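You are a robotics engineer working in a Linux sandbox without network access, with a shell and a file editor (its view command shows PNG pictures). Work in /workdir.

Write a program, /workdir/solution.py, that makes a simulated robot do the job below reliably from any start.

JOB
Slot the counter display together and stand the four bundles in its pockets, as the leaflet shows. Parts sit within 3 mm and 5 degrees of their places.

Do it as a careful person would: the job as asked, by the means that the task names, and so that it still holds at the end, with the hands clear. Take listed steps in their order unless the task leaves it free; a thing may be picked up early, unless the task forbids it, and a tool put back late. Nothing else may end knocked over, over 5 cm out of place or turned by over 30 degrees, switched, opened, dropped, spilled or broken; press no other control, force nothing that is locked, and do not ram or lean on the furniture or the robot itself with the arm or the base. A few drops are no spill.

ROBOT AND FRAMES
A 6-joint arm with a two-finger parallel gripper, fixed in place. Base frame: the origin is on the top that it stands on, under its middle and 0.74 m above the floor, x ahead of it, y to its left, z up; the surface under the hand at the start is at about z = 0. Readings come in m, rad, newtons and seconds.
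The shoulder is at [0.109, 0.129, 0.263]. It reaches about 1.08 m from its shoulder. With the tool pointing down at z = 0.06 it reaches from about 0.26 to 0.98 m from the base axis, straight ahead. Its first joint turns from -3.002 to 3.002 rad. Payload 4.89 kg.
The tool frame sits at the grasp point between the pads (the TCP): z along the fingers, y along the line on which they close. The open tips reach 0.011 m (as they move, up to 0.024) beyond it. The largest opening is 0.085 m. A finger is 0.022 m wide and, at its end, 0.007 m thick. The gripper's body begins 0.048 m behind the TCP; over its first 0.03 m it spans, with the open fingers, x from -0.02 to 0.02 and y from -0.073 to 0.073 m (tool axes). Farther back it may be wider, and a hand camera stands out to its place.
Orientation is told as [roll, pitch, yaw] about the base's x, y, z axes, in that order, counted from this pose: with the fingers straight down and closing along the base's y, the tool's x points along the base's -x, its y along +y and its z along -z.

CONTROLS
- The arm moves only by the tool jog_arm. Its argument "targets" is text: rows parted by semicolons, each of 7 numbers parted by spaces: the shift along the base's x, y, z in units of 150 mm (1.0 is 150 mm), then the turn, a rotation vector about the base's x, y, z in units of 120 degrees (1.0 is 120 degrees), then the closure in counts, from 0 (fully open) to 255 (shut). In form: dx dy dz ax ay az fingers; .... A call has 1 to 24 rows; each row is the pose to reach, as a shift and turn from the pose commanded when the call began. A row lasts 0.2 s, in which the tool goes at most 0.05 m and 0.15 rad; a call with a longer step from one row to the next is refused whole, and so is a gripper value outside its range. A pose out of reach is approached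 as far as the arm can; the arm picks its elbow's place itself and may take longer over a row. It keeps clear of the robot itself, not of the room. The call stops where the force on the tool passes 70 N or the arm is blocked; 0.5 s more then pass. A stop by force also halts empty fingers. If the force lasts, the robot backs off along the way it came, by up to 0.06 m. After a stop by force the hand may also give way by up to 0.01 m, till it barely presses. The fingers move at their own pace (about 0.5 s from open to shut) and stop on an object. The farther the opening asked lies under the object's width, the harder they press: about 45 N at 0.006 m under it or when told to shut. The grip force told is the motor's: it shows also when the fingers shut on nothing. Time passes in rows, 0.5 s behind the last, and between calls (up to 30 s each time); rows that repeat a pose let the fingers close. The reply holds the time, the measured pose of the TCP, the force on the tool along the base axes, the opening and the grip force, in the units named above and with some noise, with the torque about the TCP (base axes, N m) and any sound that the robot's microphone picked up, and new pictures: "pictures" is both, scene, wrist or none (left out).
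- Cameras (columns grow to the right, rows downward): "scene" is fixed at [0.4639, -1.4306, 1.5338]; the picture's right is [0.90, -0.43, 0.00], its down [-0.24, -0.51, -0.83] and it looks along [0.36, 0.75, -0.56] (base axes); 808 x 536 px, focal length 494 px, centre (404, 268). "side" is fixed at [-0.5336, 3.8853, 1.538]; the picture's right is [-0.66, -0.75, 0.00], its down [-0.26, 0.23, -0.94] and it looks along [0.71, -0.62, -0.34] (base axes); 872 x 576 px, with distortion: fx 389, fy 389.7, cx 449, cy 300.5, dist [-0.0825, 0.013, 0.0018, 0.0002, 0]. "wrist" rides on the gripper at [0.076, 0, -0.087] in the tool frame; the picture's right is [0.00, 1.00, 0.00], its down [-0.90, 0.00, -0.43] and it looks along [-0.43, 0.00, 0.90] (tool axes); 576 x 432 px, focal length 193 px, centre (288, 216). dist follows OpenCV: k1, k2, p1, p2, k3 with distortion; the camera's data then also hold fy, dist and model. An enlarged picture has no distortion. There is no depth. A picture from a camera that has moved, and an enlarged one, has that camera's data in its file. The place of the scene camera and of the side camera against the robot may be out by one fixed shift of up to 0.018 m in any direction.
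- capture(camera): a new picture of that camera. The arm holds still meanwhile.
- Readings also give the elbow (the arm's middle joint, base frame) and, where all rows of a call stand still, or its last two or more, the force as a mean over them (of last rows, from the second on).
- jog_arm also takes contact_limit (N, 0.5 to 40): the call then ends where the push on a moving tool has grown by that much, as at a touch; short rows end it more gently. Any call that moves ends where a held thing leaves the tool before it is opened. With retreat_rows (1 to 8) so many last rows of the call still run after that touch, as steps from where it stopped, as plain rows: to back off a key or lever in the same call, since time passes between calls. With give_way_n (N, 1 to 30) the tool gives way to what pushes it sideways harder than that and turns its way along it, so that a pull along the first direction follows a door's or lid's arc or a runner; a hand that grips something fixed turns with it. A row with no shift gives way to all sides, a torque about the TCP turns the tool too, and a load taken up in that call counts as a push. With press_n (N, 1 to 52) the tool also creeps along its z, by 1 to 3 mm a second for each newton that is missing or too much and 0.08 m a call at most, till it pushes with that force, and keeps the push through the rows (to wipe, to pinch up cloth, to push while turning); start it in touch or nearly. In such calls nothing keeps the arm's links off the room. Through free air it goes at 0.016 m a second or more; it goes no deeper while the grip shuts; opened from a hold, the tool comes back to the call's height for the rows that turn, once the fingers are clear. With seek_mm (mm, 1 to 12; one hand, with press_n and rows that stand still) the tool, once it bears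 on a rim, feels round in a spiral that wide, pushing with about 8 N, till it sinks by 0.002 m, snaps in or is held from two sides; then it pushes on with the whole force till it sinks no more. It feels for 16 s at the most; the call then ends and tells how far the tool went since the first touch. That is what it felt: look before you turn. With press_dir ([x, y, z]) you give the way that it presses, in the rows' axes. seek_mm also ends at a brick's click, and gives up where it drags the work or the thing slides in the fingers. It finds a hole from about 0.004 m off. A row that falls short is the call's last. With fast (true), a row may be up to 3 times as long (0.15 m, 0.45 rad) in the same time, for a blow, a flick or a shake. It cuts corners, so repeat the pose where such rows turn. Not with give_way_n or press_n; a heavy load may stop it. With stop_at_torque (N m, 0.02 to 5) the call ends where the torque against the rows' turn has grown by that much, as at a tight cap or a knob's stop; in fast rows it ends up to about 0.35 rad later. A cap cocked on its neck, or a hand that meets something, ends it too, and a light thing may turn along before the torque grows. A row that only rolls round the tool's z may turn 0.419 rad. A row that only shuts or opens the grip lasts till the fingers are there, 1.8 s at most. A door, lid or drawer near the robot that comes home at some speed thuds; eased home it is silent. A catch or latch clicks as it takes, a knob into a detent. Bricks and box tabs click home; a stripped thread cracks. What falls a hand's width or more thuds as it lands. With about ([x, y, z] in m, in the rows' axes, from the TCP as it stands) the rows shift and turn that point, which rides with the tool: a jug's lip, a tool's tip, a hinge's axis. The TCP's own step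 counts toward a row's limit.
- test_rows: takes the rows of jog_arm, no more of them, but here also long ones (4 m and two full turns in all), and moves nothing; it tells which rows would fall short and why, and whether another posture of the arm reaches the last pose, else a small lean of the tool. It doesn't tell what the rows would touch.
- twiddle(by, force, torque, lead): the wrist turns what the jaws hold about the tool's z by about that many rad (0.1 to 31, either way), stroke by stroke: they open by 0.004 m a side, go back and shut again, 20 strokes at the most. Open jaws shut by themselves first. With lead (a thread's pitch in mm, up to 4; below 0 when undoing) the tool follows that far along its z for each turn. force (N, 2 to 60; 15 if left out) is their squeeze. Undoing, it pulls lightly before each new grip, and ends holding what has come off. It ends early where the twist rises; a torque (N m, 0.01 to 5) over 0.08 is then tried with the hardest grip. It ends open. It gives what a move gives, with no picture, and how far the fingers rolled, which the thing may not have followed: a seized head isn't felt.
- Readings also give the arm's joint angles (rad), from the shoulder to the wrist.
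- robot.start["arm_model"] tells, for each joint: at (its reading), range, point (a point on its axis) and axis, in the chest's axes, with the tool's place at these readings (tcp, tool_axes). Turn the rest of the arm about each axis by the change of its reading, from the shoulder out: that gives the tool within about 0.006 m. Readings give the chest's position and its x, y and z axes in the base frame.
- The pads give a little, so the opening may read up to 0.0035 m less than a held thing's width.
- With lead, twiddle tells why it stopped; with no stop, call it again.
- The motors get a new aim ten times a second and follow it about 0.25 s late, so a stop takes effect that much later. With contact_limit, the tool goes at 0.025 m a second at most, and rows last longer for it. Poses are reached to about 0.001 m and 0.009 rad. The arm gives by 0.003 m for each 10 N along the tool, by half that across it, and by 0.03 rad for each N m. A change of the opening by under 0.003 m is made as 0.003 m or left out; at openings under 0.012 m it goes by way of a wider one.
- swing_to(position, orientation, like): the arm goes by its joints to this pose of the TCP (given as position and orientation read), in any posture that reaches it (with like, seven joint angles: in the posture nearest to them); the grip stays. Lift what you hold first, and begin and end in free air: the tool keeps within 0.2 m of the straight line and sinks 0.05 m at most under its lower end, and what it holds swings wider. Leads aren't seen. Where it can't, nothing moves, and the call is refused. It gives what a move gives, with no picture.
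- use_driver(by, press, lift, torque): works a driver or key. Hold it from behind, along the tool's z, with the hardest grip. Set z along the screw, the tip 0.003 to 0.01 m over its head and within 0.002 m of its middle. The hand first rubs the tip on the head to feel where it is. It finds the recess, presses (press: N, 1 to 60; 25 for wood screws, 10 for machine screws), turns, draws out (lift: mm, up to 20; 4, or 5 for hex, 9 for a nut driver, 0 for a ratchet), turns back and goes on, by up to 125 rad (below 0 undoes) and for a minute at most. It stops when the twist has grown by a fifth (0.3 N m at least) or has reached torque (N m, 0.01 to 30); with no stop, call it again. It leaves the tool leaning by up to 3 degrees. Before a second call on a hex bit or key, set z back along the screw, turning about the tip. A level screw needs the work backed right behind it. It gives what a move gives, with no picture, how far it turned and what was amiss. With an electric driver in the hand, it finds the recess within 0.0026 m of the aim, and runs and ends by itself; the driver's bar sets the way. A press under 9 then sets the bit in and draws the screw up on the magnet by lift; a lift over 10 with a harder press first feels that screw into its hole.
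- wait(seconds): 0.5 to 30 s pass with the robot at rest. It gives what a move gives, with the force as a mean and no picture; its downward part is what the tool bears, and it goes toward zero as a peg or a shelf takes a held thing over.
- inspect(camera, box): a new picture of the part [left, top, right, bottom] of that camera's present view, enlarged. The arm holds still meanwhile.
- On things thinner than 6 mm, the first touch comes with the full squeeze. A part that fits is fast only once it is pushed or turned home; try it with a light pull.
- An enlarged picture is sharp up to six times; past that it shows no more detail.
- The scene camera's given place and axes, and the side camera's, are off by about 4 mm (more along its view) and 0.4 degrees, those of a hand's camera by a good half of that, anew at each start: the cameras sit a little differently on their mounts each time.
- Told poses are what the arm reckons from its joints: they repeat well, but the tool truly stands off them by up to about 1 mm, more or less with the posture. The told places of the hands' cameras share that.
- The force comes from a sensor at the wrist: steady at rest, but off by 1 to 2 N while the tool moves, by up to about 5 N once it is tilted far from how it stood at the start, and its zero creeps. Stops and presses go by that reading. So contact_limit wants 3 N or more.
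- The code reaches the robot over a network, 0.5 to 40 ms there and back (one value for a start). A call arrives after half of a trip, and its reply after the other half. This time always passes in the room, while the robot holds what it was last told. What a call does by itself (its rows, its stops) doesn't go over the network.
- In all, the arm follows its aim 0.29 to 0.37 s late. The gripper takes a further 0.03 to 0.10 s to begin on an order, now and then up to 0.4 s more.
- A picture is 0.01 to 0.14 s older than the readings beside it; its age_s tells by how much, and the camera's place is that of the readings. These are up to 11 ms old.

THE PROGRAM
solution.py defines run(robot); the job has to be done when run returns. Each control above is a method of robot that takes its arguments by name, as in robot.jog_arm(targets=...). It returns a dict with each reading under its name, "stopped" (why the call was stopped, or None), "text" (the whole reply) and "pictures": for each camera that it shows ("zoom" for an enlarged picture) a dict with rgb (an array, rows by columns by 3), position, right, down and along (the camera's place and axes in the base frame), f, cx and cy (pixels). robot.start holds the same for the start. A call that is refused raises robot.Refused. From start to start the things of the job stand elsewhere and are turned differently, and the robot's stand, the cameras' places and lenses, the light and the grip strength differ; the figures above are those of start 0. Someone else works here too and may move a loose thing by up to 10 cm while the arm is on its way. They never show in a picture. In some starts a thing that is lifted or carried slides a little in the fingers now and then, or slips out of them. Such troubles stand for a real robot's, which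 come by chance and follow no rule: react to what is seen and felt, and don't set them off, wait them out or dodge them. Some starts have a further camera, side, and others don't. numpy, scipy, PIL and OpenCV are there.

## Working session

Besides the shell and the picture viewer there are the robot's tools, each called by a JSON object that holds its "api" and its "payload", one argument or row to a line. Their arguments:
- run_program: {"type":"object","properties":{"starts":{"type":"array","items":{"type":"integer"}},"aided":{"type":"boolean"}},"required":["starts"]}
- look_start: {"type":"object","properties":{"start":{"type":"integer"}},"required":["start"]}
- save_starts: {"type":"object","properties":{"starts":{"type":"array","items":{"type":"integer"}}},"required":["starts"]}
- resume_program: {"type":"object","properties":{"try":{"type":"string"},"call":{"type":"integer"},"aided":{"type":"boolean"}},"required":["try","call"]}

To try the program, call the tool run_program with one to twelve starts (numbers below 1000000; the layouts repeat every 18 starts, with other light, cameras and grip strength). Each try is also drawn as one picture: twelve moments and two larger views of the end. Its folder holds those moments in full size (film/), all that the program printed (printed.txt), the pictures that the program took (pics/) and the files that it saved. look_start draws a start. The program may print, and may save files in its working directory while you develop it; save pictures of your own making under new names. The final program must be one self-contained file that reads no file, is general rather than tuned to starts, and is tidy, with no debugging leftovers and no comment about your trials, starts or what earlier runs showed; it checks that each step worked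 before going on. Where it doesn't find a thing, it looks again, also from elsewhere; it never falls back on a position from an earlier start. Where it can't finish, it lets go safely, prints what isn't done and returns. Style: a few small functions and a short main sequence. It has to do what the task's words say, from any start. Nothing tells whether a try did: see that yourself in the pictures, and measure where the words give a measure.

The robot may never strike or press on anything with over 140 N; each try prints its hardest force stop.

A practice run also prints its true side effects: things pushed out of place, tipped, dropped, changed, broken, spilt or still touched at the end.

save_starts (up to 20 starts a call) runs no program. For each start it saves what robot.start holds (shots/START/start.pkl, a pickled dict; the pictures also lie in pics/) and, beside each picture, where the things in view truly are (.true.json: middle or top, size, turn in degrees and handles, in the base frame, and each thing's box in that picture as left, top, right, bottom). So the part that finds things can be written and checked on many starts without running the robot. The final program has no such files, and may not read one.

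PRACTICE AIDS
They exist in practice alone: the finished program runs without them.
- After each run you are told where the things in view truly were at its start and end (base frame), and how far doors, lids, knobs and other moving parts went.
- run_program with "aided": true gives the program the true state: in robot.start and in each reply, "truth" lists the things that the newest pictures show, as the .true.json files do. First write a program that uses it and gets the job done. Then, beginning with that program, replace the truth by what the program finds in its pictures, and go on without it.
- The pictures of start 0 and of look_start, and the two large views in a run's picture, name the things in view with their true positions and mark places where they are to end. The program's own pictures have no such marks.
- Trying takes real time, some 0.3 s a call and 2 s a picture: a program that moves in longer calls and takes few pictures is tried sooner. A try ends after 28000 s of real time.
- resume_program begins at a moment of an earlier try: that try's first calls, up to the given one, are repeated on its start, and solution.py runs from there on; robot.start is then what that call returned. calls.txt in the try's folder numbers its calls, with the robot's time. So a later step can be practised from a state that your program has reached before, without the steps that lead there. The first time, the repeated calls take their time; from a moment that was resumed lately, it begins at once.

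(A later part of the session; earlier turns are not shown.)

```bash
cd /workdir && cat src/f_job.py
```

```text
# ---------------------------------------------------------------- moving a part

def locate(scene, name):
    """Measure the part under the hand."""
    carrier = scene.carrier(name)
    base = name if carrier == "table" else carrier
    views = scene.look(base)
    if not confirm(scene, base, views):
        raise Trouble(f"the {base} had to be looked for again")
    if base != name:
        others, slides = scene.solids(name), lattice(spread(0.014, 15), [0], [0], [0], [0], [0])
        _, T = search(views, SHAPES[name], scene.pose(name), (0, 0, 0, 0.05, 0, 0), 0.0015, others, 2)
        T, share = best_fit(views, SHAPES[name], T, slides, (0.002, 0.0003, 0, 0.02, 0, 0.003), others)
        if share < 0.7:
            raise Trouble(f"the {name} does not show in the {base}")
        scene.set(name, T, base)


def take(scene, name, grip):
    """Grip the part and lift it off its seat."""
    arm = scene.arm
    arm.fingers(grip.approach)
    for height in (0.09, 0.045):
        travel(scene, raised(scene.pose(name) @ grip.tool, height))
        locate(scene, name)
    scene.handled.add(name)
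    if arm.move(scene.pose(name) @ grip.tool, 0.005, contact_limit=6):
        arm.fingers(max(grip.width - 0.007, 0))
    if not arm.grips(grip.width):
        raise Trouble(f"the fingers did not get hold of the {name}")
    arm.hold, scene.places[name] = grip.width, ("hand", inv(grip.tool))
    arm.rise(0.025, 0.008)


def measure_held(scene, name, grip):
    """See how far the part has slid in the fingers; tells whether it shows there."""
    tool, shape = scene.arm.tool, SHAPES[name].at(inv(grip.tool))
    room = np.vstack([apply(tool @ pose(x, 0, z), shape.edges) for x, z in ((-0.006, 0), (0.008, 0.02))])
    views = scene.arm.look(room, 1 if name in BUNDLES else 2)
    swings = np.arange(-0.04 if name in WALLS else -0.16, 0.17, 0.04)   # a wall's weight turns it one way only
    slides = lattice(spread(0.012, 7), [0], np.arange(-0.006, 0.031, 0.003), [0], swings, [0])
    T, share = best_fit(views, shape, tool, slides, (0.004, 0.0005, 0.004, 0.0003, 0.03, 0.003), scene.solids(name))
    if share > 0.7:
        scene.set(name, T @ inv(grip.tool), "hand")
    return share > 0.7


def bring(scene, name, T, step=0.015, **options):
    """Move the held part straight to a pose."""
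    return scene.arm.move(T @ inv(scene.places[name][1]), step, **options)


def line_up(scene, name, grip, carrier, goal):
    """Bring the held part exactly to a pose over the carrier; tells whether both could be measured."""
    def miss():
        x, y, z, _, pitch, yaw = abs(offset(scene.pose(carrier) @ goal, scene.pose(name)))
        return max(y + 0.03 * yaw, x / 2, z / 15, pitch / 30) / (0.0003 if name in FINS else 0.0005)

    for _ in range(4):
        steady = carrier == "table" or confirm(scene, carrier, scene.look(carrier))
        if not (steady and measure_held(scene, name, grip)):
            return False
        done = miss() < 2.5
        for _ in range(4):
            if miss() > 1:
                bring(scene, name, scene.pose(carrier) @ goal)
                scene.arm.rest()
        if done:
            break
    return True


def lower(scene, name, height):
    """Lower the held part's foot to a height, rocking it where it catches; tells whether it got there."""
    for along, across in ((0, 0), (0, 0), (1, 1), (-2, -2), (0, 2), (2, -2), (-1, 1)):
        if along or across:
            bring(scene, name, scene.pose(name) @ pose(0.001 * along, 0.0006 * across))
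        scene.arm.rise(height - scene.pose(name)[2, 3], 0.003, contact_limit=5 if name in BUNDLES else 8)
        if scene.pose(name)[2, 3] < height + 0.002:
            return True
    return False


def entry_height(name, carrier, goal):
    """How far above its place a part is safely clear of its slot or pocket."""
    if carrier != "plinth" or name in FINS:
        return 0.028
    return FLOOR + fin_top(goal[1, 3]) - goal[2, 3] + (0.015 if name in WALLS else 0.022)


def put(scene, name, grip, carrier, goal):
    """Carry the held part to a pose on the carrier, push it home by feel and let go."""
    arm = scene.arm
    for _ in range(5):
        travel(scene, raised(scene.pose(carrier) @ goal, 0.165 - goal[2, 3]) @ inv(scene.places[name][1]))
        if not line_up(scene, name, grip, carrier, raised(goal, entry_height(name, carrier, goal))):
            continue
        if lower(scene, name, goal[2, 3] + (0.015 if carrier == "plinth" and name not in FINS else 0.011)):
            break
        if not arm.rise(0.03, 0.004, contact_limit=3):     # wedged: pulling on would lift the display
            break
    else:
        raise Trouble(f"the {name} does not go in")
    held = Grip(inv(scene.places[name][1]), grip.width)
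    height = standoff(scene, name, held, scene.pose(carrier) @ goal) or -0.012
    arm.rise(goal[2, 3] + height - scene.pose(name)[2, 3], 0.002, contact_limit=4 if name in BUNDLES else 20)
    scene.places[name] = carrier, goal
    arm.fingers(grip.release)
    arm.rise(0.06, 0.012)


# ---------------------------------------------------------------- checking and mending

def display_views(scene, turn=0.0):
    """Two pictures of the display from above, a little apart, with the hand turned by about this much."""
    arm = scene.arm
    for _ in range(3):
        T = scene.pose("plinth")
        yaw = np.arctan2(-arm.tool[0, 1], arm.tool[1, 1]) + turn
        pairs = [[pose(*T[:2, 3], 0.28, rz=yaw + more) @ pose(0.07, side, 0) @ DOWN for side in (-0.045, 0.045)]
                 for more in (0, 0.5, -0.5, 1.5, -1.5, np.pi)]
        usable = (pair for pair in pairs if all(map(arm.reaches, pair)) and scene.clearance(pair, arm.opening) > 0.02)
        views = []
        for station in next(usable, pairs[0]):
            travel(scene, station)
            views += scene.look("plinth")
        if confirm(scene, "plinth", views):
            return views
    raise Trouble("the plinth could not be measured")


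def misfit(scene, name, goal, views):
    """How far the middle of a part is off its place on the plinth, as shift and turn; None if it doesn't show there."""
    shape, others, goal = SHAPES[name], scene.solids(name), scene.pose("plinth") @ goal
    middle = pose(z=shape.edges[:, 2].max() / 2)
    near = search(views, shape, goal, (0.004, 0.003, 0, 0, 0, 0.06), 0.001, others)
    proud = search(views, shape, raised(goal, 0.008), (0.003, 0.003, 0.006, 0, 0, 0), 0.001, others)
    score, T = proud if proud[0] > near[0] + 0.02 else near
    T, _, share = fit(views, shape, T, (0.002, 0.002, 0.002, 0.01, 0.02, 0.02), others, 0.001)
    return offset(goal @ middle, T @ middle) if score + share > 1.1 else None


def in_place(error):
    return error is not None and norm(error[:2]) < 0.0028 and error[2] < 0.0028 and norm(error[3:]) < np.radians(4.5)


def press_home(scene, name):
    """Press on a panel's top edge with the shut fingers."""
    arm = scene.arm
    arm.fingers(0.0)
    for x in (0.006,) if name in FINS else (-0.03, 0.03):
        top = scene.pose(name) @ pose(x, 0, (fin_top(x) if name in FINS else WALLS[name][0]) + finger_reach(0))
        poses = [top @ pose(rz=turn) @ DOWN for turn in (-np.pi / 2, np.pi / 2)]
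        T = min(poses, key=lambda T: abs(arm.posture(T).twist))
        if scene.clearance([T], 0.0, name) > 0:
            travel(scene, raised(T, 0.055))
            arm.move(raised(T, -0.012), 0.004, contact_limit=15 if name in FINS else 35)
            arm.rise(0.05)


def check(scene, name, goal):
    """Measure a part on the plinth. Unless it clearly sits, press a panel home and look from another side."""
    error = misfit(scene, name, goal, display_views(scene))
    for turn in (0.8, -1.6):
        if in_place(error) and error[2] < 0.0018:
            break
        if name not in BUNDLES:
            press_home(scene, name)
        error = misfit(scene, name, goal, display_views(scene, turn))
    return error


def recover(scene, name, grip, origin, place):
    """After a step went wrong: put the part back or set it down, rise clear and note where it is likely to be."""
    arm = scene.arm
    if arm.hold:
        try:
            return put(scene, name, grip, *origin)
        except Trouble as trouble:
            print(f"It could not be put back: {trouble}.")
    if arm.hold:
        arm.hold = 0.0
        arm.rise(-0.004 - scene.pose(name)[2, 3], 0.004, contact_limit=4)
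    if scene.carrier(name) == "hand":
        scene.lose(name)
        if place[0] == "plinth" and norm((scene.pose("plinth") @ place[1] - scene.pose(name))[:2, 3]) < 0.02:
            scene.places[name] = place
        elif origin[0] != "table":
            scene.places[name] = origin
    arm.fingers(max(arm.opening, grip.release))
    arm.rise(max(0.19 - arm.tool[2, 3], 0.05), 0.012)


def install(scene, name, goal):
    """Bring a part to its place on the plinth and check it there."""
    choices = list(grips(name))
    for _ in range(8):
        grip, place = plan(scene, name, choices, goal)
        origin = scene.places[name]
        try:
            take(scene, name, grip)
            put(scene, name, grip, *place)
        except Trouble as trouble:
            print(f"Trying again: {trouble}.")
            grip.cost += 0.4
            recover(scene, name, grip, origin, place)
        if scene.carrier(name) == "plinth":
            error = check(scene, name, goal)
            if error is None or norm(error[:3]) > 0.007:
                scene.lose(name)
            elif name in BOOKMARKS and not in_place(error):     # they stand high enough to be taken again
                scene.places[name] = "plinth", goal @ pose(*error[:2], rz=error[5])
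            else:
                return
        if scene.carrier(name) == "unknown":
            if name not in BUNDLES:
                break
            look_for(scene, name)
    raise Trouble(f"the {name} could not be brought to its place")


def run(robot):
    scene = Scene(Arm(robot))
    try:
        explore(scene)
        goals = read_leaflet(scene)
        for name, goal in goals.items():
            install(scene, name, goal)
        views = display_views(scene) + display_views(scene, 1.0)
        missing = [name for name, goal in goals.items() if not in_place(misfit(scene, name, goal, views))]
    except Trouble as trouble:
        print(f"Stopped: {trouble}.")
        scene.arm.rise(0.05)
        missing = [name for name in (*FINS, *WALLS, *BUNDLES) if scene.carrier(name) != "plinth"]
    print("Not in place: " + ", ".join(missing) if missing else "The display is complete.")
```

```bash
cd /workdir && cat src/b_vision.py; cat dev/hooks.py dev/mk.sh dev/lg.sh dev/off.py dev/slides.py dev/sub.py
```

```text
# ---------------------------------------------------------------- seeing

# Shades as log(red / green), log(blue / green) and log(green), less those of the table's wood.
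PALETTE = {
    "wood": [(0, 0, 0), (0, 0, -0.35), (-0.02, 0.04, 0.15), (0.02, -0.08, -0.1)],
    "blue": [(-0.38, 0.58, -0.42), (-0.28, 0.48, -0.2), (-0.55, 0.7, -0.6)],
    "purple": [(0.12, 0.5, -0.68), (0.03, 0.63, -0.1), (-0.02, 0.52, 0.1)],
    "green": [(-0.33, -0.27, -0.4), (-0.54, -0.15, 0.2), (-0.33, 0.0, 0.25)],
    "pink": [(0.2, 0.2, -0.35), (0.04, 0.36, 0.17), (0.12, 0.28, -0.1)],
    "yellow": [(0.03, -0.48, -0.2), (-0.09, -0.29, 0.3), (-0.14, -0.1, 0.35), (0.05, -0.8, -0.3)],
    "card": [(-0.08, 0.14, -0.15), (-0.07, 0.12, -0.45), (-0.07, 0.1, 0.2)],
    "paper": [(-0.13, 0.24, 0.2), (-0.13, 0.24, -0.05)],
    "navy": [(-0.25, 0.45, -0.9), (-0.4, 0.65, -1.2)],
    "orange": [(0.34, -0.48, -0.8), (0.4, -0.9, -0.6)],
    "red": [(0.67, 0.1, -1.4), (0.9, 0.15, -1.3)],
    "teal": [(-0.7, 0.18, -0.82), (-1.2, 0.2, -0.7)],
    "brown": [(0.06, 0.1, -0.45), (0.06, 0.1, -0.85), (0.22, -0.1, -0.9)],
    "grey": [(-0.14, 0.3, -0.85), (-0.1, 0.2, -1.7)],
    "other": [(-0.32, 0.14, -0.15), (0.6, 0.05, -0.7)],
}
ALIKE = {"card": ("card", "paper"), "paper": ("card", "paper"), "navy": ("navy", "grey", "blue"),
         "blue": ("blue", "navy")}


def shades(rgb):
    r, g, b = np.log(cv2.GaussianBlur(rgb.astype(np.float32), (0, 0), 0.8) + 4).transpose(2, 0, 1)
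    return np.dstack([r - g, b - g, g])


def wood_shade(pictures):
    """The shade of the table: the commonest among the bright, warm pixels."""
    pixels = np.concatenate([shades(rgb)[::4, ::4].reshape(-1, 3) for rgb in pictures])
    pixels = pixels[pixels[:, 2] > np.percentile(pixels[:, 2], 90) - 0.6]
    wood = np.median(pixels[pixels[:, 1] - pixels[:, 0] < np.percentile(pixels[:, 1] - pixels[:, 0], 30)], axis=0)
    for _ in range(5):
        wood = np.median(pixels[norm(pixels[:, :2] - wood[:2], axis=1) < 0.09], axis=0)
    return wood


class View:
    """One picture of the hand camera, with where it was taken from."""

    def __init__(self, picture, mount, wood, hand):
        self.rgb, self.f = picture["rgb"], picture["f"]
        self.centre = np.array([picture["cx"], picture["cy"]]) - 0.5
        self.size = np.array(self.rgb.shape[1::-1])
        self.camera = camera_pose(picture) @ mount
        self.wood, self.hand = wood, hand
        self.cache = {}

    def pixels(self, points, camera=None):
        local = apply(inv(self.camera if camera is None else camera), points)
        return self.centre + self.f * local[..., :2] / np.maximum(local[..., 2:], 0.005)

    def scale(self, point):
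        """Pixels to the metre at a point."""
        return self.f / max(apply(inv(self.camera), point)[2], 0.05)

    def sees(self, points, solids=()):
        """Which points lie in the picture, well clear of whatever might cover them."""
        uv = self.pixels(points)
        seen = ((uv > 4) & (uv < self.size - 5)).all(1)
        seen[seen] = ~hidden(self.camera[:3, 3], points[seen], self.hand, -0.002)
        for eye in apply(self.camera, [(-0.005, 0, 0), (0.005, 0, 0)]):
            seen[seen] = ~hidden(eye, points[seen], solids)
        return seen

    def normals(self, points, tangents):
        along = self.pixels(points + 0.0005 * tangents) - self.pixels(points)
        return along[..., ::-1] * (1, -1) / np.maximum(norm(along, axis=-1, keepdims=True), 1e-9)

    def layer(self, name, blur=0.0):
        """Where the picture has a colour or, for "edges", its edge directions as doubled angles.

        A blurred layer is kept at a smaller size.
        """
        blur = 0 if blur < 0.7 else 2 ** (round(2 * np.log2(blur)) / 2)
        if blur and (name, blur) not in self.cache:
            shrink = max(blur / 2, 1)
            small = cv2.resize(self.layer(name), (self.size / shrink).astype(int), interpolation=cv2.INTER_AREA)
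            self.cache[name, blur] = cv2.GaussianBlur(small, (0, 0), blur / shrink)
        elif (name, blur) not in self.cache:
            self.cache[name, blur] = self.compute(name)
        return self.cache[name, blur]

    def compute(self, name):
        if name == "tones":
            red, green, blue = cv2.GaussianBlur(self.rgb.astype(np.float32), (0, 0), 0.9).transpose(2, 0, 1)
            return np.dstack([(red + green + blue) / 3, red - green, (red + green) / 2 - blue])
        if name == "edges":
            dy, dx = np.gradient(self.layer("tones"), axis=(0, 1))
            xx, xy, yy = (dx * dx).sum(2), (dx * dy).sum(2), (dy * dy).sum(2)
            return np.dstack([xx - yy, 2 * xy]) / (xx + yy + 6 + 5 * np.median(xx + yy))[..., None]
        if name == "labels":
            shade = shades(self.rgb) - self.wood
            table = (norm(shade[..., :2], axis=2) < 0.07) & (shade[..., 2] > -0.7)
            if table.mean() > 0.1:
                shade -= np.median(shade[table], axis=0)
            shade = (shade * (1, 1, 0.3)).astype(np.float32)
            gaps = [np.min([tint @ tint / 2 - shade @ tint for tint in np.float32(np.array(tints) * (1, 1, 0.3))], 0)
                    for tints in PALETTE.values()]
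            return np.argmin(gaps, axis=0).astype(np.uint8)
        wanted = [list(PALETTE).index(colour) for colour in ALIKE.get(name, (name,))]
        return np.isin(self.layer("labels"), wanted).astype(np.float32)

    def read(self, name, uv, blur=0.0):
        """The values of a layer at rows of pixels."""
        layer = self.layer(name, blur)
        uv = np.float32((uv + 0.5) * (layer.shape[1::-1] / self.size) - 0.5)
        return cv2.remap(layer, uv, None, cv2.INTER_LINEAR, borderMode=cv2.BORDER_REPLICATE)

    def edge_gaps(self, uv, normals, reach):
        """The way along each normal to the likeliest edge within reach (pixels), and how clear it is."""
        steps = np.arange(-np.ceil(reach) - 2, np.ceil(reach) + 3)
        across = uv[:, None] + steps[:, None] * normals[:, None]
        along = normals[:, None, ::-1] * (1, -1)
        profile = np.mean([self.read("tones", across + k * along) for k in (-3, -1.5, 0, 1.5, 3)], axis=0)
        slope = norm(profile[:, 2:] - profile[:, :-2], axis=2) / 2
        left, middle, right = slope[:, :-2], slope[:, 1:-1], slope[:, 2:]
        gaps = steps[2:-2] + (right - left) / np.maximum(2 * (2 * middle - left - right), 1e-6)
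        clear = (middle >= left) * (middle > right) * middle ** 2 / (middle ** 2 + 4)
        best = np.argmax(clear * np.sqrt(middle) * np.exp(-2 * (steps[2:-2] / reach) ** 2), axis=1)
        rows = np.arange(len(uv))
        return np.clip(gaps[rows, best], -reach - 1, reach + 1), clear[rows, best]


def camera_pose(picture):
    axes = np.column_stack([picture["right"], picture["down"], picture["along"]])
    return pose(*picture["position"], *Rotation.from_matrix(axes).as_rotvec())


def match(views, shape, T, trials, blur, solids=()):
    """How well the shape's edges and colours agree with the pictures at each small offset from T."""
    trials = np.atleast_2d(trials)
    turns = T[:3, :3] @ Rotation.from_rotvec(trials[:, 3:]).as_matrix()
    turns, shifts = turns.transpose(0, 2, 1), apply(T, trials[:, :3])[:, None]
    placed = shape.at(T)
    solids = placed.solids + list(solids)
    total, count = np.zeros((2, len(trials))), np.full((2, 1), 1e-6)
    stride = 1 + len(shape.edges) // 400
    for view in views:
        size = min(blur * view.scale(placed.edges.mean(0)), 24)
        seen = stride * np.flatnonzero(view.sees(placed.edges[::stride], solids))
        if len(seen):
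            points = shape.edges[seen] @ turns + shifts
            nx, ny = view.normals(placed.edges[seen], placed.tangents[seen]).T
            agreement = (view.read("edges", view.pixels(points), size) * np.c_[nx * nx - ny * ny, 2 * nx * ny]).sum(2)
            total[0] += np.tanh(agreement * max(1.5, size * 0.8)).sum(1)
            count[0] += len(seen)
        seen = view.sees(placed.skin, solids)
        for colour in set(shape.colours[seen]):
            points = shape.skin[seen & (shape.colours == colour)] @ turns + shifts
            total[1] += view.read(colour, view.pixels(points), size).sum(1)
        count[1] += seen.sum()
    enough = 0.08 * min(len(views), 2) ** 2 * np.array([[len(shape.edges) / stride], [len(shape.skin)]])
    return total / np.maximum(count, enough)


def search(views, shape, T, span, blur, solids=(), levels=3):
    """Search ever finer grids of offsets up to span; gives the best score and pose."""
    for level in range(levels):
        trials = lattice(*[spread(half / 2.5 ** level, 7) if half else [0] for half in span])
        edges, colours = match(views, shape, T, trials, blur / 2.5 ** level, solids)
        scores = (2 * edges + colours) / 3
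        T = T @ pose(*trials[scores.argmax()])
    return scores.max(), T


def fit(views, shape, T, slack, solids=(), reach=0.002, mount_slack=(0,) * 6):
    """Fit the shape's edges to a fraction of a pixel.

    slack tells how far each part of the pose may be out, mount_slack the same for the camera on
    its mount. Gives the pose, the correction of the mount and the share of edges found in place.
    """
    slack = np.r_[slack, mount_slack]
    free = np.flatnonzero(slack)
    state, share = np.zeros(12), 0.0
    placed = shape.at(T)
    sights = [(view, view.sees(placed.edges, placed.solids + list(solids))) for view in views]
    sights = [(view, seen) for view, seen in sights if seen.any()]

    def project(view, seen, s):
        return view.pixels(apply(T @ pose(*s[:6]), shape.edges[seen]), view.camera @ pose(*s[6:]))

    for width in np.geomspace(reach, 0.0006, 7) if sights else ():
        slopes, gaps, clear, limits = [], [], [], []
        for view, seen in sights:
            uv, normals = project(view, seen, state), view.normals(placed.edges[seen], placed.tangents[seen])
            limit = max(width * view.scale(placed.edges[seen].mean(0)), 2.5)
            gap, clarity = view.edge_gaps(uv, normals, limit)
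            slopes.append(np.array([((project(view, seen, state + step) - uv) * normals).sum(1)
                                    for step in np.diag(slack)[free] / 1000]).T * 1000)
            gaps, clear, limits = np.r_[gaps, gap], np.r_[clear, clarity], np.r_[limits, np.full(len(gap), limit)]
        slopes, step = np.vstack(slopes), np.zeros(len(free))
        for _ in range(4):
            weighted = slopes.T * clear / (1 + (3 * (gaps - slopes @ step) / limits) ** 2) ** 2
            step = np.linalg.solve(weighted @ slopes + np.eye(len(free)), weighted @ gaps - state[free] / slack[free])
        state[free] += step * slack[free]
        share = np.mean((abs(gaps - slopes @ step) < 0.6 * limits) & (clear > 0.3))
    return T @ pose(*state[:6]), pose(*state[6:]), share


def best_fit(views, shape, T, starts, slack, solids):
    """Fit from these offsets, the likeliest first; a far one has to explain more edges than a near one."""
    def shown(T):
        placed = shape.at(T)
        return 1 + sum(view.sees(placed.edges, placed.solids + solids).sum() for view in views)

    costs = norm(starts * (5, 5, 1.5, 0.25, 0.25, 0.25), axis=1)
    best, expected = (-1.0, T, 0.0), 0.95 * shown(T)
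    for k in np.argsort(costs):
        if best[0] > 0.96 - costs[k]:
            break
        found, _, share = fit(views, shape, T @ pose(*starts[k]), slack, solids, 0.0015)
        share *= min(shown(found) / expected, 1)
        best = max(best, (share - costs[k], found, share), key=lambda option: option[0])
    return best[1:]


ON_TABLE = (0.01, 0.01, 0, 0, 0, 0.1)


def likely_spots(views, shape, colours, solids, count=5):
    """Places on the table over which all pictures show a patch of these colours of the shape's size."""
    cell = 0.008
    axis = np.arange(-1.2, 1.2, cell)
    radius = norm(shape.edges[:, :2], axis=1).max()
    heights = np.percentile(shape.skin[np.isin(shape.colours, colours), 2], [10, 50, 90])
    votes, looks = np.zeros((2, len(axis), len(axis)))
    for view, height in itertools.product(views, heights):
        points = lattice(axis, axis, [height]).reshape(len(axis), len(axis), 3)
        uv = view.pixels(points)
        seen = ((uv > 0) & (uv < view.size)).all(2)
        coloured = seen * sum(view.read(colour, uv, 1.5) for colour in colours)
        seen[coloured > 0.05] = view.sees(points[coloured > 0.05], solids)
        votes += seen * coloured
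        looks += seen
    votes = (votes / (looks + 1)) ** (2 if radius < 0.05 else 1)
    blobs = ndimage.gaussian_filter(votes, 0.35 * radius / cell) - ndimage.gaussian_filter(votes, radius / cell)
    peaks = np.argwhere((blobs == ndimage.maximum_filter(blobs, int(radius / cell) + 2)) & (blobs > 0.3 * blobs.max()))
    return axis[peaks[np.argsort(-blobs[tuple(peaks.T)])[:count]]]


def bare_table(views, points, solids=()):
    """The share of these points that the pictures show as table top."""
    values = [view.read("wood", view.pixels(points)[None])[0][view.sees(points, solids)] for view in views]
    return np.concatenate(values + [[0.0]]).mean()


def circle(x, y, radius):
    angles = np.radians(np.arange(0, 360, 15))
    return np.c_[x + radius * np.cos(angles), y + radius * np.sin(angles), 0 * angles]


def detect(views, shape, colours, solids=()):
    """The best score and pose of a shape that stands anywhere on the table."""
    radius = norm(shape.edges[:, :2], axis=1).max()
    span = 0.012 + 0.3 * radius
    found = [(0.0, np.eye(4))]
    for x, y in likely_spots(views, shape, colours, solids):
        if bare_table(views, circle(x, y, radius + 0.02), solids) < 0.2:
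            continue
        rough = [search(views, shape, pose(x, y, rz=yaw), (span, span, 0, 0, 0, 0), span / 6, solids, 1)
                 for yaw in np.radians(np.arange(0, 360, 12))]
        for _, T in sorted(rough, key=lambda result: -result[0])[:4]:
            score, T = search(views, shape, T, (span / 2, span / 2, 0, 0, 0, 0.2), span / 9, solids)
            if distance(apply(T, [(0, 0, 0.013)]), solids)[0] > 0.01:
                found.append((score, T))
    return max(found, key=lambda result: result[0])




# ======================= development hooks (not part of the solution)
import sys as _sys, pickle as _pickle, time as _time, traceback as _tb, builtins as _bi
cv2.setNumThreads(1); np.set_printoptions(suppress=True, precision=2, linewidth=170)
_K = np.r_[1000, 1000, 1000, 57.3, 57.3, 57.3]
_LOG = open('log.txt', 'w'); _N = [0]; _REC = []; _NOTES = []; _TR = []
def _log(*a): _bi.print('[%d]' % _N[0], *a, file=_LOG, flush=True)
def print(*a): _log('PRINT', *a); _NOTES.append(' '.join(map(str, a)))
def _fmt(T): return np.r_[T[:3, 3] * 1000, Rotation.from_matrix(T[:3, :3]).as_euler('xyz', degrees=True)]
class _Robot:
    def __init__(s, r): s._r = r; s.start = r.start; s.Refused = r.Refused; s.truth = {}
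    def __getattr__(s, k):
        def call(**kw):
            r = getattr(s._r, k)(**kw); _N[0] += 1
            if k != 'inspect' and k != 'capture':
                extra = [l for l in r['text'].split('\n') if not l.startswith(('time', 'position', 'orientation', 'wrist_force', 'ft_torque', 'opening', 'finger_force', 'joint', 'elbow', 'chest', 'mean force'))]
                _log('   .', k, kw.get('targets', '').count(';') + 1, {a: b for a, b in kw.items() if a not in ('targets', 'seconds')} or '', 't', r.get('time'), r.get('position'), r.get('orientation'), 'F', r.get('wrist_force'), r.get('ft_torque'), 'o', r.get('opening'), r.get('finger_force'), ('EVENT %s' % extra) if extra else '')
            if 'truth' in r:
                now = {(t['name'], tuple(t['centre']), t['yaw'], t['tilt']) for t in r['truth']}
                for t in now - set(s.truth): _log('   TRUTH', *t); s.truth[t] = 1
                if 'position' in r: _TR.append((_N[0], r['time'], r['position'], r['orientation'], r['opening'], sorted(now)))
            return r
        return call
_view0 = Arm.view
def _view(s, box):
    v = _view0(s, box); v.n = _N[0]; v.tool = s.tool; return v
Arm.view = _view
def _pack(views): return [dict(n=v.n, camera=v.camera, wood=v.wood, hand=v.hand, tool=v.tool) for v in views]
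_fit0 = fit
def fit(views, shape, T, slack, solids=(), *a, **k):
    out = _fit0(views, shape, T, slack, solids, *a, **k); f = _sys._getframe(1)
    _REC.append(dict(who=f.f_code.co_name, name=f.f_locals.get('name'), views=_pack(views), shape=vars(shape), T=T, slack=slack, solids=solids, a=a, k=k, out=out))
    _log(' fit#%d' % (len(_REC) - 1), f.f_code.co_name, f.f_locals.get('name'), 'score %.2f' % f.f_locals.get('score', 0), 'share %.2f' % out[2], 'pose', _fmt(out[0]), 'd', offset(T, out[0]) * _K, *(['mount', offset(np.eye(4), out[1]) * _K] if abs(out[1] - np.eye(4)).max() > 0 else []))
    return out
def _wrap(name, after=None):
    if name not in globals(): return
    g = globals()[name]
    def w(*a, **k):
        _log('>', name, *[x for x in a if isinstance(x, (str, float)) or (isinstance(x, list) and x and isinstance(x[0], str))])
        try: out = g(*a, **k)
        except Trouble as e:
            if not getattr(e, 'seen', 0): _log('TROUBLE', name, e); _NOTES.append('T[%d] %s' % (_N[0], e)); e.seen = 1
            raise
        if after: after(out, *a)
        return out
    globals()[name] = w
for _n in ('find', 'calibrate', 'take', 'put', 'install', 'lower', 'press_home', 'recover', 'look_for', 'check', 'let_go'): _wrap(_n)
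_G = [None]
_wrap('find', lambda o, sc, names, *a: len(names) == 1 and _NOTES.append('F[%d] %s' % (_N[0], names[0])))
_wrap('press_home', lambda o, sc, n: _NOTES.append('press[%d] %s' % (_N[0], n)))
_wrap('lower', lambda o, sc, n, *a: o or _NOTES.append('blocked[%d] %s' % (_N[0], n)))
_wrap('measure_held', lambda o, sc, n, *a: _log('  HELD', n, offset(np.eye(4), sc.places[n][1] @ _G[0].tool) * _K))
_wrap('plan', lambda o, *a: (_G.__setitem__(0, o[0]), _log('  GRIP', _fmt(o[0].tool), o[0].width, o[1][0])))
_wrap('read_leaflet', lambda o, *a: _NOTES.append('plan ' + ''.join('LR'[int(o[n][0, 3] > 0)] for n in BUNDLES)))
_wrap('misfit', lambda o, sc, n, *a: _log('MISFIT', n, None if o is None else o * _K))
_run0 = run
def run(robot):
    t0 = _time.time()
    try: _run0(_Robot(robot))
    except Exception: _log(_tb.format_exc()); _NOTES.append('CRASH ' + _tb.format_exc()[-400:])
    _pickle.dump(_TR, open('tr.pkl', 'wb')); _pickle.dump(_REC, open('rec.pkl', 'wb'))
    _bi.print('%.0fs cpu %.0f;' % (_time.time() - t0, _time.process_time()), '; '.join(n for n in _NOTES if not n.startswith(('SITS', 'Trying')))[-900:])
#!/bin/sh
cd /workdir
if [ "$1" = final ]; then cat src/[a-z]_*.py > solution.py
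else (echo 'import os; os.environ["OPENBLAS_NUM_THREADS"] = os.environ["OMP_NUM_THREADS"] = "1"'; cat src/[a-z]_*.py dev/hooks.py $1) > solution.py; fi
python3 -m py_compile solution.py; rm -rf __pycache__
#!/bin/sh
# lg.sh run from to : compact log
awk -v a=$2 -v b=$3 '{n=substr($1,2)+0} n>=a && n<=b' /workdir/runs/$1/log.txt | sed -e 's/EVENT \["stopped in row \([0-9]*\): the force on the tool changed.*/STOP \1/' -e 's/  */ /g' -e 's/, / /g' -e "s/{'contact_limit': \([0-9]*\)}/cl\1/" -e 's/ t [0-9.]* / /' | grep -v "> measure_held" | cut -c1-${4:-190}
import os; os.environ["OPENBLAS_NUM_THREADS"] = os.environ["OMP_NUM_THREADS"] = "1"
import sys,time,pickle,json,glob; sys.path.insert(0,'dev')
import u
exec(''.join(open(f).read() for f in sorted(glob.glob('src/[a-z]_*.py'))))
np.set_printoptions(suppress=True, precision=3, linewidth=170)
class _R: pass
def truth_of(s):
    out={}
    for f in glob.glob(f'shots/{s}/pics/*.true.json'):
        d=json.load(open(f))
        for t in (d if isinstance(d,list) else d.get('things',d)): out[(t['name'],tuple(t['centre']))]=t
    return list(out.values())
def scene_of(s):
    r=_R(); r.start=pickle.load(open(f'shots/{s}/start.pkl','rb'))
    sc=Scene(Arm(r)); T=truth_of(s)
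    P=lambda t: pose(*t['centre'][:2],rz=np.radians(t['yaw']))
    get=lambda n:[t for t in T if n in t['name']]
    if get('plinth'): sc.set('plinth',P(get('plinth')[0])@pose(y=.003))
    if get('leaflet'): sc.set('leaflet',P(get('leaflet')[0]))
    f=get('side fin')
    st=[t for t in get('panel stand') if t['size'][0]<.14]
    if st: sc.set('fin stand',P(st[0]))
    elif len(f)==3: sc.set('fin stand',pose(*np.mean([t['centre'][:2] for t in f],0),rz=np.radians(f[0]['yaw'])))
    for n,y in zip(WALLS,spread(.075,4)):
        if get(n): sc.set('wall stand',P(get(n)[0])@pose(y=-y))
    for t,n in zip(get('bookmark'),list(BUNDLES)[:2]): sc.set(n,P(t))
    for t,n in zip(get('gift tag'),list(BUNDLES)[2:]): sc.set(n,P(t))
    return sc
def goals_of():
    goals = {name: pose(x, 0, FLOOR, rz=np.pi / 2) for name, x in zip(FINS, FIN_SLOTS)}
    goals |= {name: pose(0, y, DECK) for name, y in reversed(list(zip(WALLS, WALL_SLOTS[:3])))}
    for n,x,y in zip(BUNDLES,(.0305,-.0305)*2,(.006,.006,-.028,-.028)): goals[n]=pose(x,y,DECK)
    return goals | {"header card": pose(0, WALL_SLOTS[3], 0.08)}
# true pose of the held thing in the tool frame over time
import sys; A=sys.argv[1:]; sys.argv=['x']
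exec(open('dev/off.py').read())
for run in A:
    TR=pickle.load(open(f'runs/{run}/tr.pkl','rb')); ref=None; ev=[]; holds=0
    for n,t,p,o,op,things in TR:
        tool=pose(*p,*Rotation.from_euler('xyz',o).as_rotvec())@DOWN
        held=None
        for th in things:
            w=[.004] if 'bundle' not in th[0] else [.026,.05]; q=apply(inv(tool),th[1])
            if any(x-.0045<op<x+.0005 for x in w) and op>.001 and abs(q[1])<.003 and norm(q)<.075: held=(th,q)
        if not held: ref=None; continue
        th,q=held
        if ref is None: ref=q; t0=t; holds+=1; lt=t; z0=th[1][2]; lz=z0
        if norm(q-ref)>.0018: ev.append('[%d] %s t%.0f-%.0f z%.0f-%.0f d%s'%(n,th[0][:9],lt-t0,t-t0,(lz-z0)*1000,(th[1][2]-z0)*1000,((q-ref)[[0,2]]*1000).round(0))); ref=q
        lt=t; lz=th[1][2]
    print(run,holds,'holds;','; '.join(ev))
def sub(f,a,b):
    f=[p for p in __import__('glob').glob('/workdir/src/'+f+'_*.py')][0]
    s=open(f).read(); assert s.count(a)==1,(f,a,s.count(a)); open(f,'w').write(s.replace(a,b))
def cut(f,a,b,new):
    f=[p for p in __import__('glob').glob('/workdir/src/'+f+'_*.py')][0]
    s=open(f).read(); i=s.index(a); j=s.index(b,i) if b else len(s); open(f,'w').write(s[:i]+new+s[j:])
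```

```bash
cd /workdir && ls runs/ runs/017_start36; dev/lg.sh 017_start36 325 365 220
```

```text
runs/:
002_start2
003_start2
004_start2
005_start2
006_start14
007_start0
007_start1
007_start14
007_start17
007_start3
007_start5
008_start14
009_start14
010_start14
010_start2
011_start2
012_start2
012_start3
013_start18
013_start19
013_start22
013_start23
013_start24
013_start25
013_start26
013_start27
013_start28
013_start29
014_start17
014_start18
014_start19
014_start23
014_start24
014_start25
015_start19
016_start17
016_start19
016_start30
016_start31
016_start33
016_start34
017_start30
017_start34
017_start36
017_start38
017_start39
017_start40

runs/017_start36:
calls.txt
film
film.png
log.txt
pics
printed.txt
rec.pkl
solution.py
tr.pkl
[325] . wait 1 [0.6139 -0.085 0.2803] [0.0 0.0 0.194] F [-0.5 1.0 1.1] [-0.16 -0.05 -0.01] o 0.0304 0.1 
[327] . jog_arm 5 [0.5969 0.0039 0.2802] [0.0 0.0 0.194] F [0.4 0.7 0.0] [-0.11 0.05 -0.01] o 0.0304 0.0 
[328] . wait 1 [0.597 0.0036 0.2801] [0.0 0.0 0.194] F [0.4 0.7 0.0] [-0.09 0.05 -0.01] o 0.0304 0.0 
[329] fit#1379 confirm plinth score 0.92 share 1.00 pose [ 537.02 -53.82 0. 0. 0. -168.83] d [-0.02 -0.03 0. 0. 0. 0.01]
[329] > misfit green bookmarks
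[329] fit#1380 misfit green bookmarks score 0.64 share 0.81 pose [ 567.74 -52.62 27.41 -0.3 -0.26 -168.96] d [ 0.45 -0.62 -0.59 -0.3 -0.26 -0.22]
[329] MISFIT green bookmarks [-0.14 -0.92 -0.59 -0.3 -0.26 -0.13]
[329] > install pink tags
[329] > plan pink tags
[329] GRIP [ 0. 0. 86.16 180. 0. 90. ] 0.05 plinth
[329] > take pink tags
[330] . jog_arm 3 [0.597 0.0036 0.2801] [0.0 0.0 0.194] F [0.3 0.7 0.3] [-0.09 0.03 0.0] o 0.0685 0.0 
[331] . jog_arm 14 [0.8462 -0.012 0.1757] [-0.002 0.005 -0.531] F [0.4 1.2 1.4] [-0.16 0.07 0.01] o 0.0685 0.1 
[332] . wait 1 [0.8462 -0.012 0.1761] [-0.002 0.003 -0.531] F [0.4 1.2 1.3] [-0.16 0.06 0.01] o 0.0685 0.1 
[333] fit#1381 confirm pink tags score 0.81 share 0.99 pose [846.76 -13.71 0. 0. 0. 60.65] d [0.1 0.24 0. 0. 0. 0.11]
[334] . jog_arm 4 [0.8476 -0.0143 0.1312] [0.002 -0.004 -0.513] F [-0.1 0.5 0.7] [-0.06 -0.02 0.02] o 0.0685 0.0 
[335] . wait 1 [0.8475 -0.0142 0.1312] [0.002 -0.004 -0.513] F [-0.1 0.5 1.2] [-0.07 -0.01 0.02] o 0.0685 0.1 
[336] fit#1382 confirm pink tags score 0.81 share 1.00 pose [846.86 -13.57 0. 0. 0. 60.69] d [ 0.17 -0.02 0. 0. 0. 0.04]
[337] . jog_arm 10 cl6 [0.8468 -0.0134 0.0861] [0.002 -0.004 -0.513] F [0.3 1.1 1.1] [-0.13 0.06 0.01] o 0.0685 0.1 
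[338] . jog_arm 3 [0.847 -0.0135 0.0864] [0.0 0.003 -0.513] F [-0.3 0.2 0.8] [-0.04 -0.03 0.01] o 0.05 18.8 
[338] TRUTH gift tag bundle (0.846 -0.013 0.04) -120.0 0
[339] . jog_arm 4 [0.8468 -0.0133 0.111] [-0.002 0.003 -0.513] F [0.2 1.4 0.1] [-0.2 0.04 0.0] o 0.05 18.7 
[339] TRUTH gift tag bundle (0.846 -0.013 0.065) -120.0 0
[339] > put pink tags plinth
[340] . jog_arm 17 [0.8467 -0.0134 0.1915] [0.002 -0.003 -0.513] F [-0.6 1.0 0.2] [-0.14 -0.07 0.0] o 0.0433 0.0 EVENT ['stopped in row 4: the held thing left the tool; the commanded pose is now the measured one']
[340] TRUTH gift tag bundle (0.896 -0.039 0.013) -118.0 90
[340] TROUBLE put the part slipped out of the fingers
[340] PRINT Trying again: the part slipped out of the fingers.
[340] > recover pink tags
[341] . jog_arm 3 [0.8467 -0.0134 0.1916] [0.002 -0.003 -0.513] F [-0.2 1.0 0.6] [-0.14 -0.03 -0.01] o 0.054 0.1 
[342] . jog_arm 5 [0.8462 -0.0133 0.2415] [0.002 -0.003 -0.513] F [-0.3 0.9 0.5] [-0.12 -0.03 0.0] o 0.054 0.2 
[342] > look_for pink tags
[342] > find ['pink tags'] -0.01712010683988385
[342] > find ['pink tags'] -0.01712010683988385
[343] . jog_arm 21 [0.6166 0.1619 0.5001] [-0.004 -0.119 0.279] F [0.4 0.8 0.6] [-0.08 0.08 -0.02] o 0.054 0.0 
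[344] . wait 1 [0.6169 0.1617 0.4999] [-0.004 -0.119 0.279] F [0.4 1.0 0.4] [-0.11 0.07 -0.02] o 0.054 0.0 
[346] . jog_arm 8 [0.7203 -0.0114 0.4997] [0.005 -0.12 -0.012] F [-0.2 0.6 0.3] [-0.09 0.01 -0.01] o 0.054 0.0 
[347] . wait 1 [0.7202 -0.0111 0.4997] [0.004 -0.12 -0.01] F [-0.3 0.6 0.4] [-0.08 0.01 -0.01] o 0.054 0.1 
[349] . jog_arm 8 [0.6106 -0.1806 0.5004] [-0.002 -0.124 -0.323] F [0.7 0.9 0.1] [-0.11 0.11 -0.02] o 0.054 0.2 
[350] . wait 1 [0.6108 -0.1803 0.5003] [-0.002 -0.122 -0.323] F [0.6 0.9 0.1] [-0.12 0.11 -0.01] o 0.054 0.0 
[351] fit#1383 identify pink tags score 0.82 share 0.93 pose [897.7 -37.63 0. 0. 0. 62.67] d [-0.61 -0.85 0. 0. 0. -0.16]
[351] > plan pink tags
[351] TROUBLE plan there is no way to grip the pink tags
[351] PRINT Stopped: there is no way to grip the pink tags.
[352] . jog_arm 3 [0.6108 -0.1802 0.5503] [-0.003 -0.122 -0.321] F [0.8 0.9 0.3] [-0.11 0.13 -0.02] o 0.054 0.0 
[352] PRINT Not in place: header card pink tags yellow tags
```

```bash
cd /workdir && dev/lg.sh 017_start38 340 365 220 | grep -v "wait"; echo; dev/lg.sh 017_start40 338 365 220 | grep -v wait
```

```text
[340] fit#235 confirm plinth score 0.91 share 0.99 pose [ 471.15 -453.29 0. 0. 0. -37.51] d [ 0.03 0.18 0. 0. 0. -0.01]
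[340] > misfit green bookmarks
[340] fit#236 misfit green bookmarks score 0.70 share 0.92 pose [ 450.91 -431.54 28.11 -0.55 -0.23 -37.78] d [ 0.4 -0.91 0.11 -0.55 -0.23 -0.26]
[340] MISFIT green bookmarks [ 0.97 -0.52 0.11 -0.55 -0.23 -0.26]
[340] > install pink tags
[340] > plan pink tags
[340] GRIP [ -0. -0. 86.16 -180. 0. -90. ] 0.05 plinth
[340] > take pink tags
[341] . jog_arm 3 [0.5546 -0.4601 0.2801] [0.0 0.003 -0.658] F [-0.1 -0.3 -0.5] [0.02 -0.01 0.0] o 0.068 0.0 
[342] . jog_arm 17 [0.3373 -0.7757 0.1759] [0.0 0.002 -1.196] F [-0.1 -0.3 -0.1] [0.02 0.0 0.01] o 0.068 0.0 
[344] fit#237 confirm pink tags score 0.87 share 1.00 pose [ 337.14 -776.12 0. 0. 0. -159.4 ] d [-0.05 -0. 0. 0. 0. 0.18]
[345] . jog_arm 4 [0.3372 -0.776 0.1321] [0.0 0.0 -1.215] F [0.2 -0.2 -0.2] [0.02 0.05 0.0] o 0.068 0.0 
[347] fit#238 confirm pink tags score 0.80 share 1.00 pose [ 337.48 -776.13 0. 0. 0. -159.32] d [ 0.16 0.13 0. 0. 0. -0.29]
[348] . jog_arm 10 cl6 [0.3376 -0.7765 0.0855] [0.0 0.002 -1.206] F [0.2 0.4 0.3] [-0.07 0.04 0.02] o 0.068 0.0 
[349] . jog_arm 3 [0.3376 -0.7765 0.0859] [0.0 0.0 -1.206] F [0.4 0.1 0.2] [-0.02 0.06 0.0] o 0.05 32.7 
[350] . jog_arm 4 [0.3373 -0.7763 0.1107] [0.0 0.0 -1.206] F [-0.1 0.2 -1.0] [-0.05 -0.02 -0.01] o 0.05 33.1 
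[350] TRUTH gift tag bundle (0.337 -0.775 0.065) -160.0 0
[350] > put pink tags plinth
[351] . jog_arm 17 [0.4211 -0.6092 0.2512] [-0.005 -0.005 -1.813] F [0.2 -0.3 -0.3] [0.04 0.05 0.0] o 0.0428 0.0 EVENT ['heard: thud' 'stopped in row 13: the held thing left the tool; the commanded pose is now the measur
[351] TRUTH gift tag bundle (0.393 -0.715 0.013) 179.0 90
[351] TROUBLE put the part slipped out of the fingers
[351] PRINT Trying again: the part slipped out of the fingers.
[351] > recover pink tags
[352] . jog_arm 3 [0.4212 -0.6092 0.2512] [-0.005 -0.005 -1.813] F [0.1 -0.3 -0.2] [0.02 0.04 -0.01] o 0.0536 0.0 
[353] . jog_arm 5 [0.4212 -0.609 0.3013] [-0.005 -0.005 -1.813] F [0.0 -0.1 -0.7] [-0.01 0.01 -0.02] o 0.0536 0.1 
[353] > look_for pink tags
[353] > find ['pink tags'] -1.0367824846734548
[353] > find ['pink tags'] -1.0367824846734548
[354] . jog_arm 18 [0.4896 -0.3896 0.4999] [-0.002 -0.122 -0.735] F [0.5 -0.5 -0.3] [0.05 0.06 -0.02] o 0.0536 0.0 
[357] . jog_arm 8 [0.3958 -0.568 0.5005] [0.0 -0.121 -1.035] F [0.7 0.3 -0.2] [-0.1 0.14 -0.03] o 0.0536 0.1 
[360] . jog_arm 8 [0.1946 -0.5645 0.4999] [0.004 -0.12 -1.335] F [0.4 0.1 0.1] [-0.03 0.08 0.0] o 0.0536 0.1 
[362] fit#239 identify pink tags score 0.82 share 0.94 pose [ 393.41 -714.92 0. 0. 0. -0.22] d [-0.27 -0.25 0. 0. 0. -0.29]
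[362] > plan pink tags
[362] TROUBLE plan there is no way to grip the pink tags
[362] PRINT Stopped: there is no way to grip the pink tags.
[363] . jog_arm 3 [0.195 -0.5641 0.5494] [0.004 -0.12 -1.335] F [0.6 0.0 -0.1] [-0.04 0.11 -0.04] o 0.0536 0.1 
[363] PRINT Not in place: header card pink tags yellow tags

[338] . jog_arm 6 [0.471 -0.6985 0.1487] [0.0 -0.251 -1.572] F [-0.2 -0.1 0.1] [0.02 -0.03 0.01] o 0.03 0.0 
[338] > plan pink tags
[338] GRIP [ -0. -0. 86.16 -180. 0. -90. ] 0.05 plinth
[338] > take pink tags
[339] . jog_arm 3 [0.4709 -0.6985 0.1487] [0.0 -0.251 -1.572] F [-0.3 -0.1 0.2] [0.03 -0.05 0.0] o 0.0681 0.1 
[340] . jog_arm 17 [0.4711 -0.7034 0.1758] [-0.002 -0.004 -0.002] F [-0.2 0.2 0.3] [-0.04 -0.04 0.01] o 0.0681 0.0 
[342] fit#206 confirm pink tags score 0.86 share 1.00 pose [ 471.59 -703.87 0. 0. 0. -90.21] d [-0.07 0.24 0. 0. 0. 0.16]
[343] . jog_arm 4 [0.4721 -0.7042 0.1311] [0.002 -0.002 -0.001] F [-0.4 -0.4 0.8] [0.05 -0.08 0.02] o 0.0681 0.0 
[345] fit#207 confirm pink tags score 0.83 share 1.00 pose [ 471.48 -703.77 0. 0. 0. -90.24] d [-0.1 -0.12 0. 0. 0. -0.03]
[346] . jog_arm 9 cl6 [0.4714 -0.7035 0.0863] [0.002 -0.002 -0.001] F [-0.4 -0.2 0.1] [0.03 -0.07 0.02] o 0.0681 0.1 
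[347] . jog_arm 3 [0.4714 -0.7037 0.0867] [0.0 0.0 -0.001] F [-0.1 0.2 0.5] [0.0 -0.1 0.02] o 0.05 42.8 
[348] . jog_arm 4 [0.4711 -0.7036 0.1115] [0.0 0.002 -0.003] F [0.1 0.0 -1.4] [-0.01 0.01 0.0] o 0.05 42.7 
[348] TRUTH gift tag bundle (0.471 -0.703 0.065) 90.0 0
[348] > put pink tags plinth
[349] . jog_arm 13 [0.4738 -0.6895 0.251] [-0.004 0.002 0.023] F [-0.6 -0.2 0.4] [0.01 -0.12 0.02] o 0.0433 0.0 EVENT ['heard: thud' 'stopped in row 7: the held thing left the tool; the commanded pose is now the measured
[349] TRUTH gift tag bundle (0.476 -0.636 0.025) 43.0 90
[349] TROUBLE put the part slipped out of the fingers
[349] PRINT Trying again: the part slipped out of the fingers.
[349] > recover pink tags
[350] . jog_arm 3 [0.4739 -0.6893 0.251] [-0.004 0.002 0.023] F [-0.6 -0.5 0.2] [0.05 -0.1 0.0] o 0.054 0.0 
[351] . jog_arm 5 [0.4738 -0.689 0.3008] [-0.004 0.002 0.023] F [-0.5 -0.1 0.0] [0.01 -0.09 0.0] o 0.0544 0.1 
[351] > look_for pink tags
[351] > find ['pink tags'] -1.0307110643948798
[351] > find ['pink tags'] -1.0307110643948798
[352] . jog_arm 18 [0.4916 -0.3872 0.5] [0.002 -0.122 -0.731] F [-0.5 -0.2 0.4] [0.03 -0.08 0.01] o 0.0544 0.1 
[355] . jog_arm 8 [0.3989 -0.5659 0.5008] [0.0 -0.122 -1.03] F [0.0 0.1 0.3] [0.0 -0.01 0.01] o 0.0544 0.0 
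[358] . jog_arm 8 [0.1975 -0.5636 0.4997] [-0.002 -0.115 -1.335] F [-0.1 0.0 0.2] [0.01 -0.01 0.01] o 0.0544 0.1 
[360] fit#208 identify pink tags score 0.78 share 0.88 pose [ 476.01 -636.75 0. 0. 0. 86.05] d [1.2 0.09 0. 0. 0. 0.74]
[360] > plan pink tags
[360] TROUBLE plan there is no way to grip the pink tags
[360] PRINT Stopped: there is no way to grip the pink tags.
[361] . jog_arm 3 [0.198 -0.5633 0.5495] [-0.004 -0.115 -1.333] F [0.1 -0.5 -0.4] [0.05 -0.01 0.0] o 0.0544 0.1 
[361] PRINT Not in place: header card pink tags yellow tags
```

```bash
cd /workdir && for r in runs/01[0-7]*; do grep -B12 "TROUBLE.*slipped" $r/log.txt 2>/dev/null| grep -E "left the tool|> put|> take" | cut -c1-230 | sed "s|^|$(basename $r) |"; done; python3 dev/slides.py 016_start17 016_start19 016_start30 016_start31 016_start33 016_start34 017_start30 017_start34 017_start36 017_start38 017_start39 017_start40
```

```text
016_start34 [378] > put pink tags plinth
016_start34 [379]    . jog_arm 21  t 525.0 [0.1524, -0.6924, 0.1914] [-0.002, 0.007, -0.332] F [-0.1, 0.2, 0.4] [-0.02, -0.01, -0.03] o 0.0433 0.0 EVENT ['stopped in row 4: the held thing left the tool; the commanded pose is now the measured 
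017_start30 [205]    . jog_arm 4  t 290.6 [0.7655, -0.386, 0.1063] [-0.005, -0.002, -2.253] F [-0.1, -0.3, -0.7] [0.06, -0.02, -0.02] o 0.0 21.2 EVENT ['stopped in row 4: the held thing left the tool; the commanded pose is now the measured on
017_start36 [339] > put pink tags plinth
017_start36 [340]    . jog_arm 17  t 490.9 [0.8467, -0.0134, 0.1915] [0.002, -0.003, -0.513] F [-0.6, 1.0, 0.2] [-0.14, -0.07, 0.0] o 0.0433 0.0 EVENT ['stopped in row 4: the held thing left the tool; the commanded pose is now the measured on
017_start38 [350] > put pink tags plinth
017_start38 [351]    . jog_arm 17  t 505.2 [0.4211, -0.6092, 0.2512] [-0.005, -0.005, -1.813] F [0.2, -0.3, -0.3] [0.04, 0.05, 0.0] o 0.0428 0.0 EVENT ['heard: thud', 'stopped in row 13: the held thing left the tool; the commanded pose is now
017_start39 [91] > put second fin plinth
017_start39 [92]    . jog_arm 24  t 166.5 [0.2208, -0.6915, 0.2014] [0.001, -0.005, 2.126] F [0.1, 0.2, -0.5] [-0.02, 0.02, -0.01] o 0.0 30.2 EVENT ['stopped in row 5: the held thing left the tool; the commanded pose is now the measured one']
017_start40 [348] > put pink tags plinth
017_start40 [349]    . jog_arm 13  t 528.5 [0.4738, -0.6895, 0.251] [-0.004, 0.002, 0.023] F [-0.6, -0.2, 0.4] [0.01, -0.12, 0.02] o 0.0433 0.0 EVENT ['heard: thud', 'stopped in row 7: the held thing left the tool; the commanded pose is now t
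016_start17 11 holds; [51] side fin t2-6 z25-155 d[ 2. -0.]; [88] side fin t6-7 z155-155 d[ 2. -0.]; [137] side fin t13-14 z27-27 d[ 2. -0.]; [179] high wall t7-8 z155-155 d[-0.  0.]
016_start19 12 holds; [55] side fin t0-1 z0-12 d[-0. 13.]; [68] side fin t16-19 z12-0 d[-0. -2.]; [88] side fin t2-7 z25-148 d[-1.  6.]
016_start30 5 holds; [93] side fin t1-5 z25-150 d[0. 5.]; [125] side fin t1-7 z24-151 d[-1.  5.]; [215] middle wa t21-22 z105-105 d[-2.  0.]; [343] middle wa t135-140 z104-43 d[2. 2.]; [355] middle wa t152-158 z40-157 d[2. 1.]
016_start31 11 holds; [151] side fin t26-29 z12-0 d[-1. -3.]; [220] middle wa t20-23 z32-18 d[-1. -2.]
016_start33 11 holds; [186] high wall t20-22 z67-66 d[-2. -1.]; [194] high wall t29-31 z63-62 d[-1. -2.]
016_start34 12 holds; [87] side fin t0-2 z0-4 d[ 0. 21.]; [88] side fin t2-6 z4-130 d[-1.  4.]; [108] side fin t21-21 z0-0 d[-1. -4.]; [115] side fin t24-26 z0-0 d[-1. -4.]; [117] side fin t27-27 z0-0 d[ 1. -2.]; [153] side fin t60-61 z2-1 d[ 2. -1.]; [170] side fin t74-76 z0-0 d[ -1. -20.]; [171] side fin t76-79 z0-0 d[ -0. -22.]; [254] middle wa t2-5 z25-152 d[1. 2.]
017_start30 12 holds; [252] low wall t2-7 z25-152 d[-1.  3.]
017_start34 11 holds; [90] side fin t1-6 z25-151 d[-1.  4.]; [95] side fin t7-9 z151-22 d[-0.  6.]
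017_start36 9 holds; [93] side fin t1-5 z25-153 d[0. 2.]; [118] side fin t24-28 z11-0 d[ 1. -5.]; [137] side fin t2-6 z25-146 d[1. 9.]; [193] high wall t21-25 z35-18 d[ 1. -5.]; [251] low wall t1-7 z25-151 d[2. 4.]
017_start38 9 holds; [57] side fin t7-11 z156-148 d[-0.  8.]; [145] side fin t1-7 z25-144 d[ 0. 11.]; [146] side fin t7-11 z144-139 d[0. 5.]; [258] low wall t2-6 z25-151 d[1. 3.]; [263] low wall t7-9 z151-77 d[0. 3.]
017_start39 13 holds; [172] high wall t0-1 z0-12 d[ 1. 13.]
017_start40 10 holds; [51] side fin t0-2 z0-4 d[-0. 21.]; [128] side fin t2-7 z25-149 d[1. 6.]; [214] middle wa t15-20 z98-49 d[3. 3.]; [305] bookmark  t8-9 z123-122 d[1. 1.]
```

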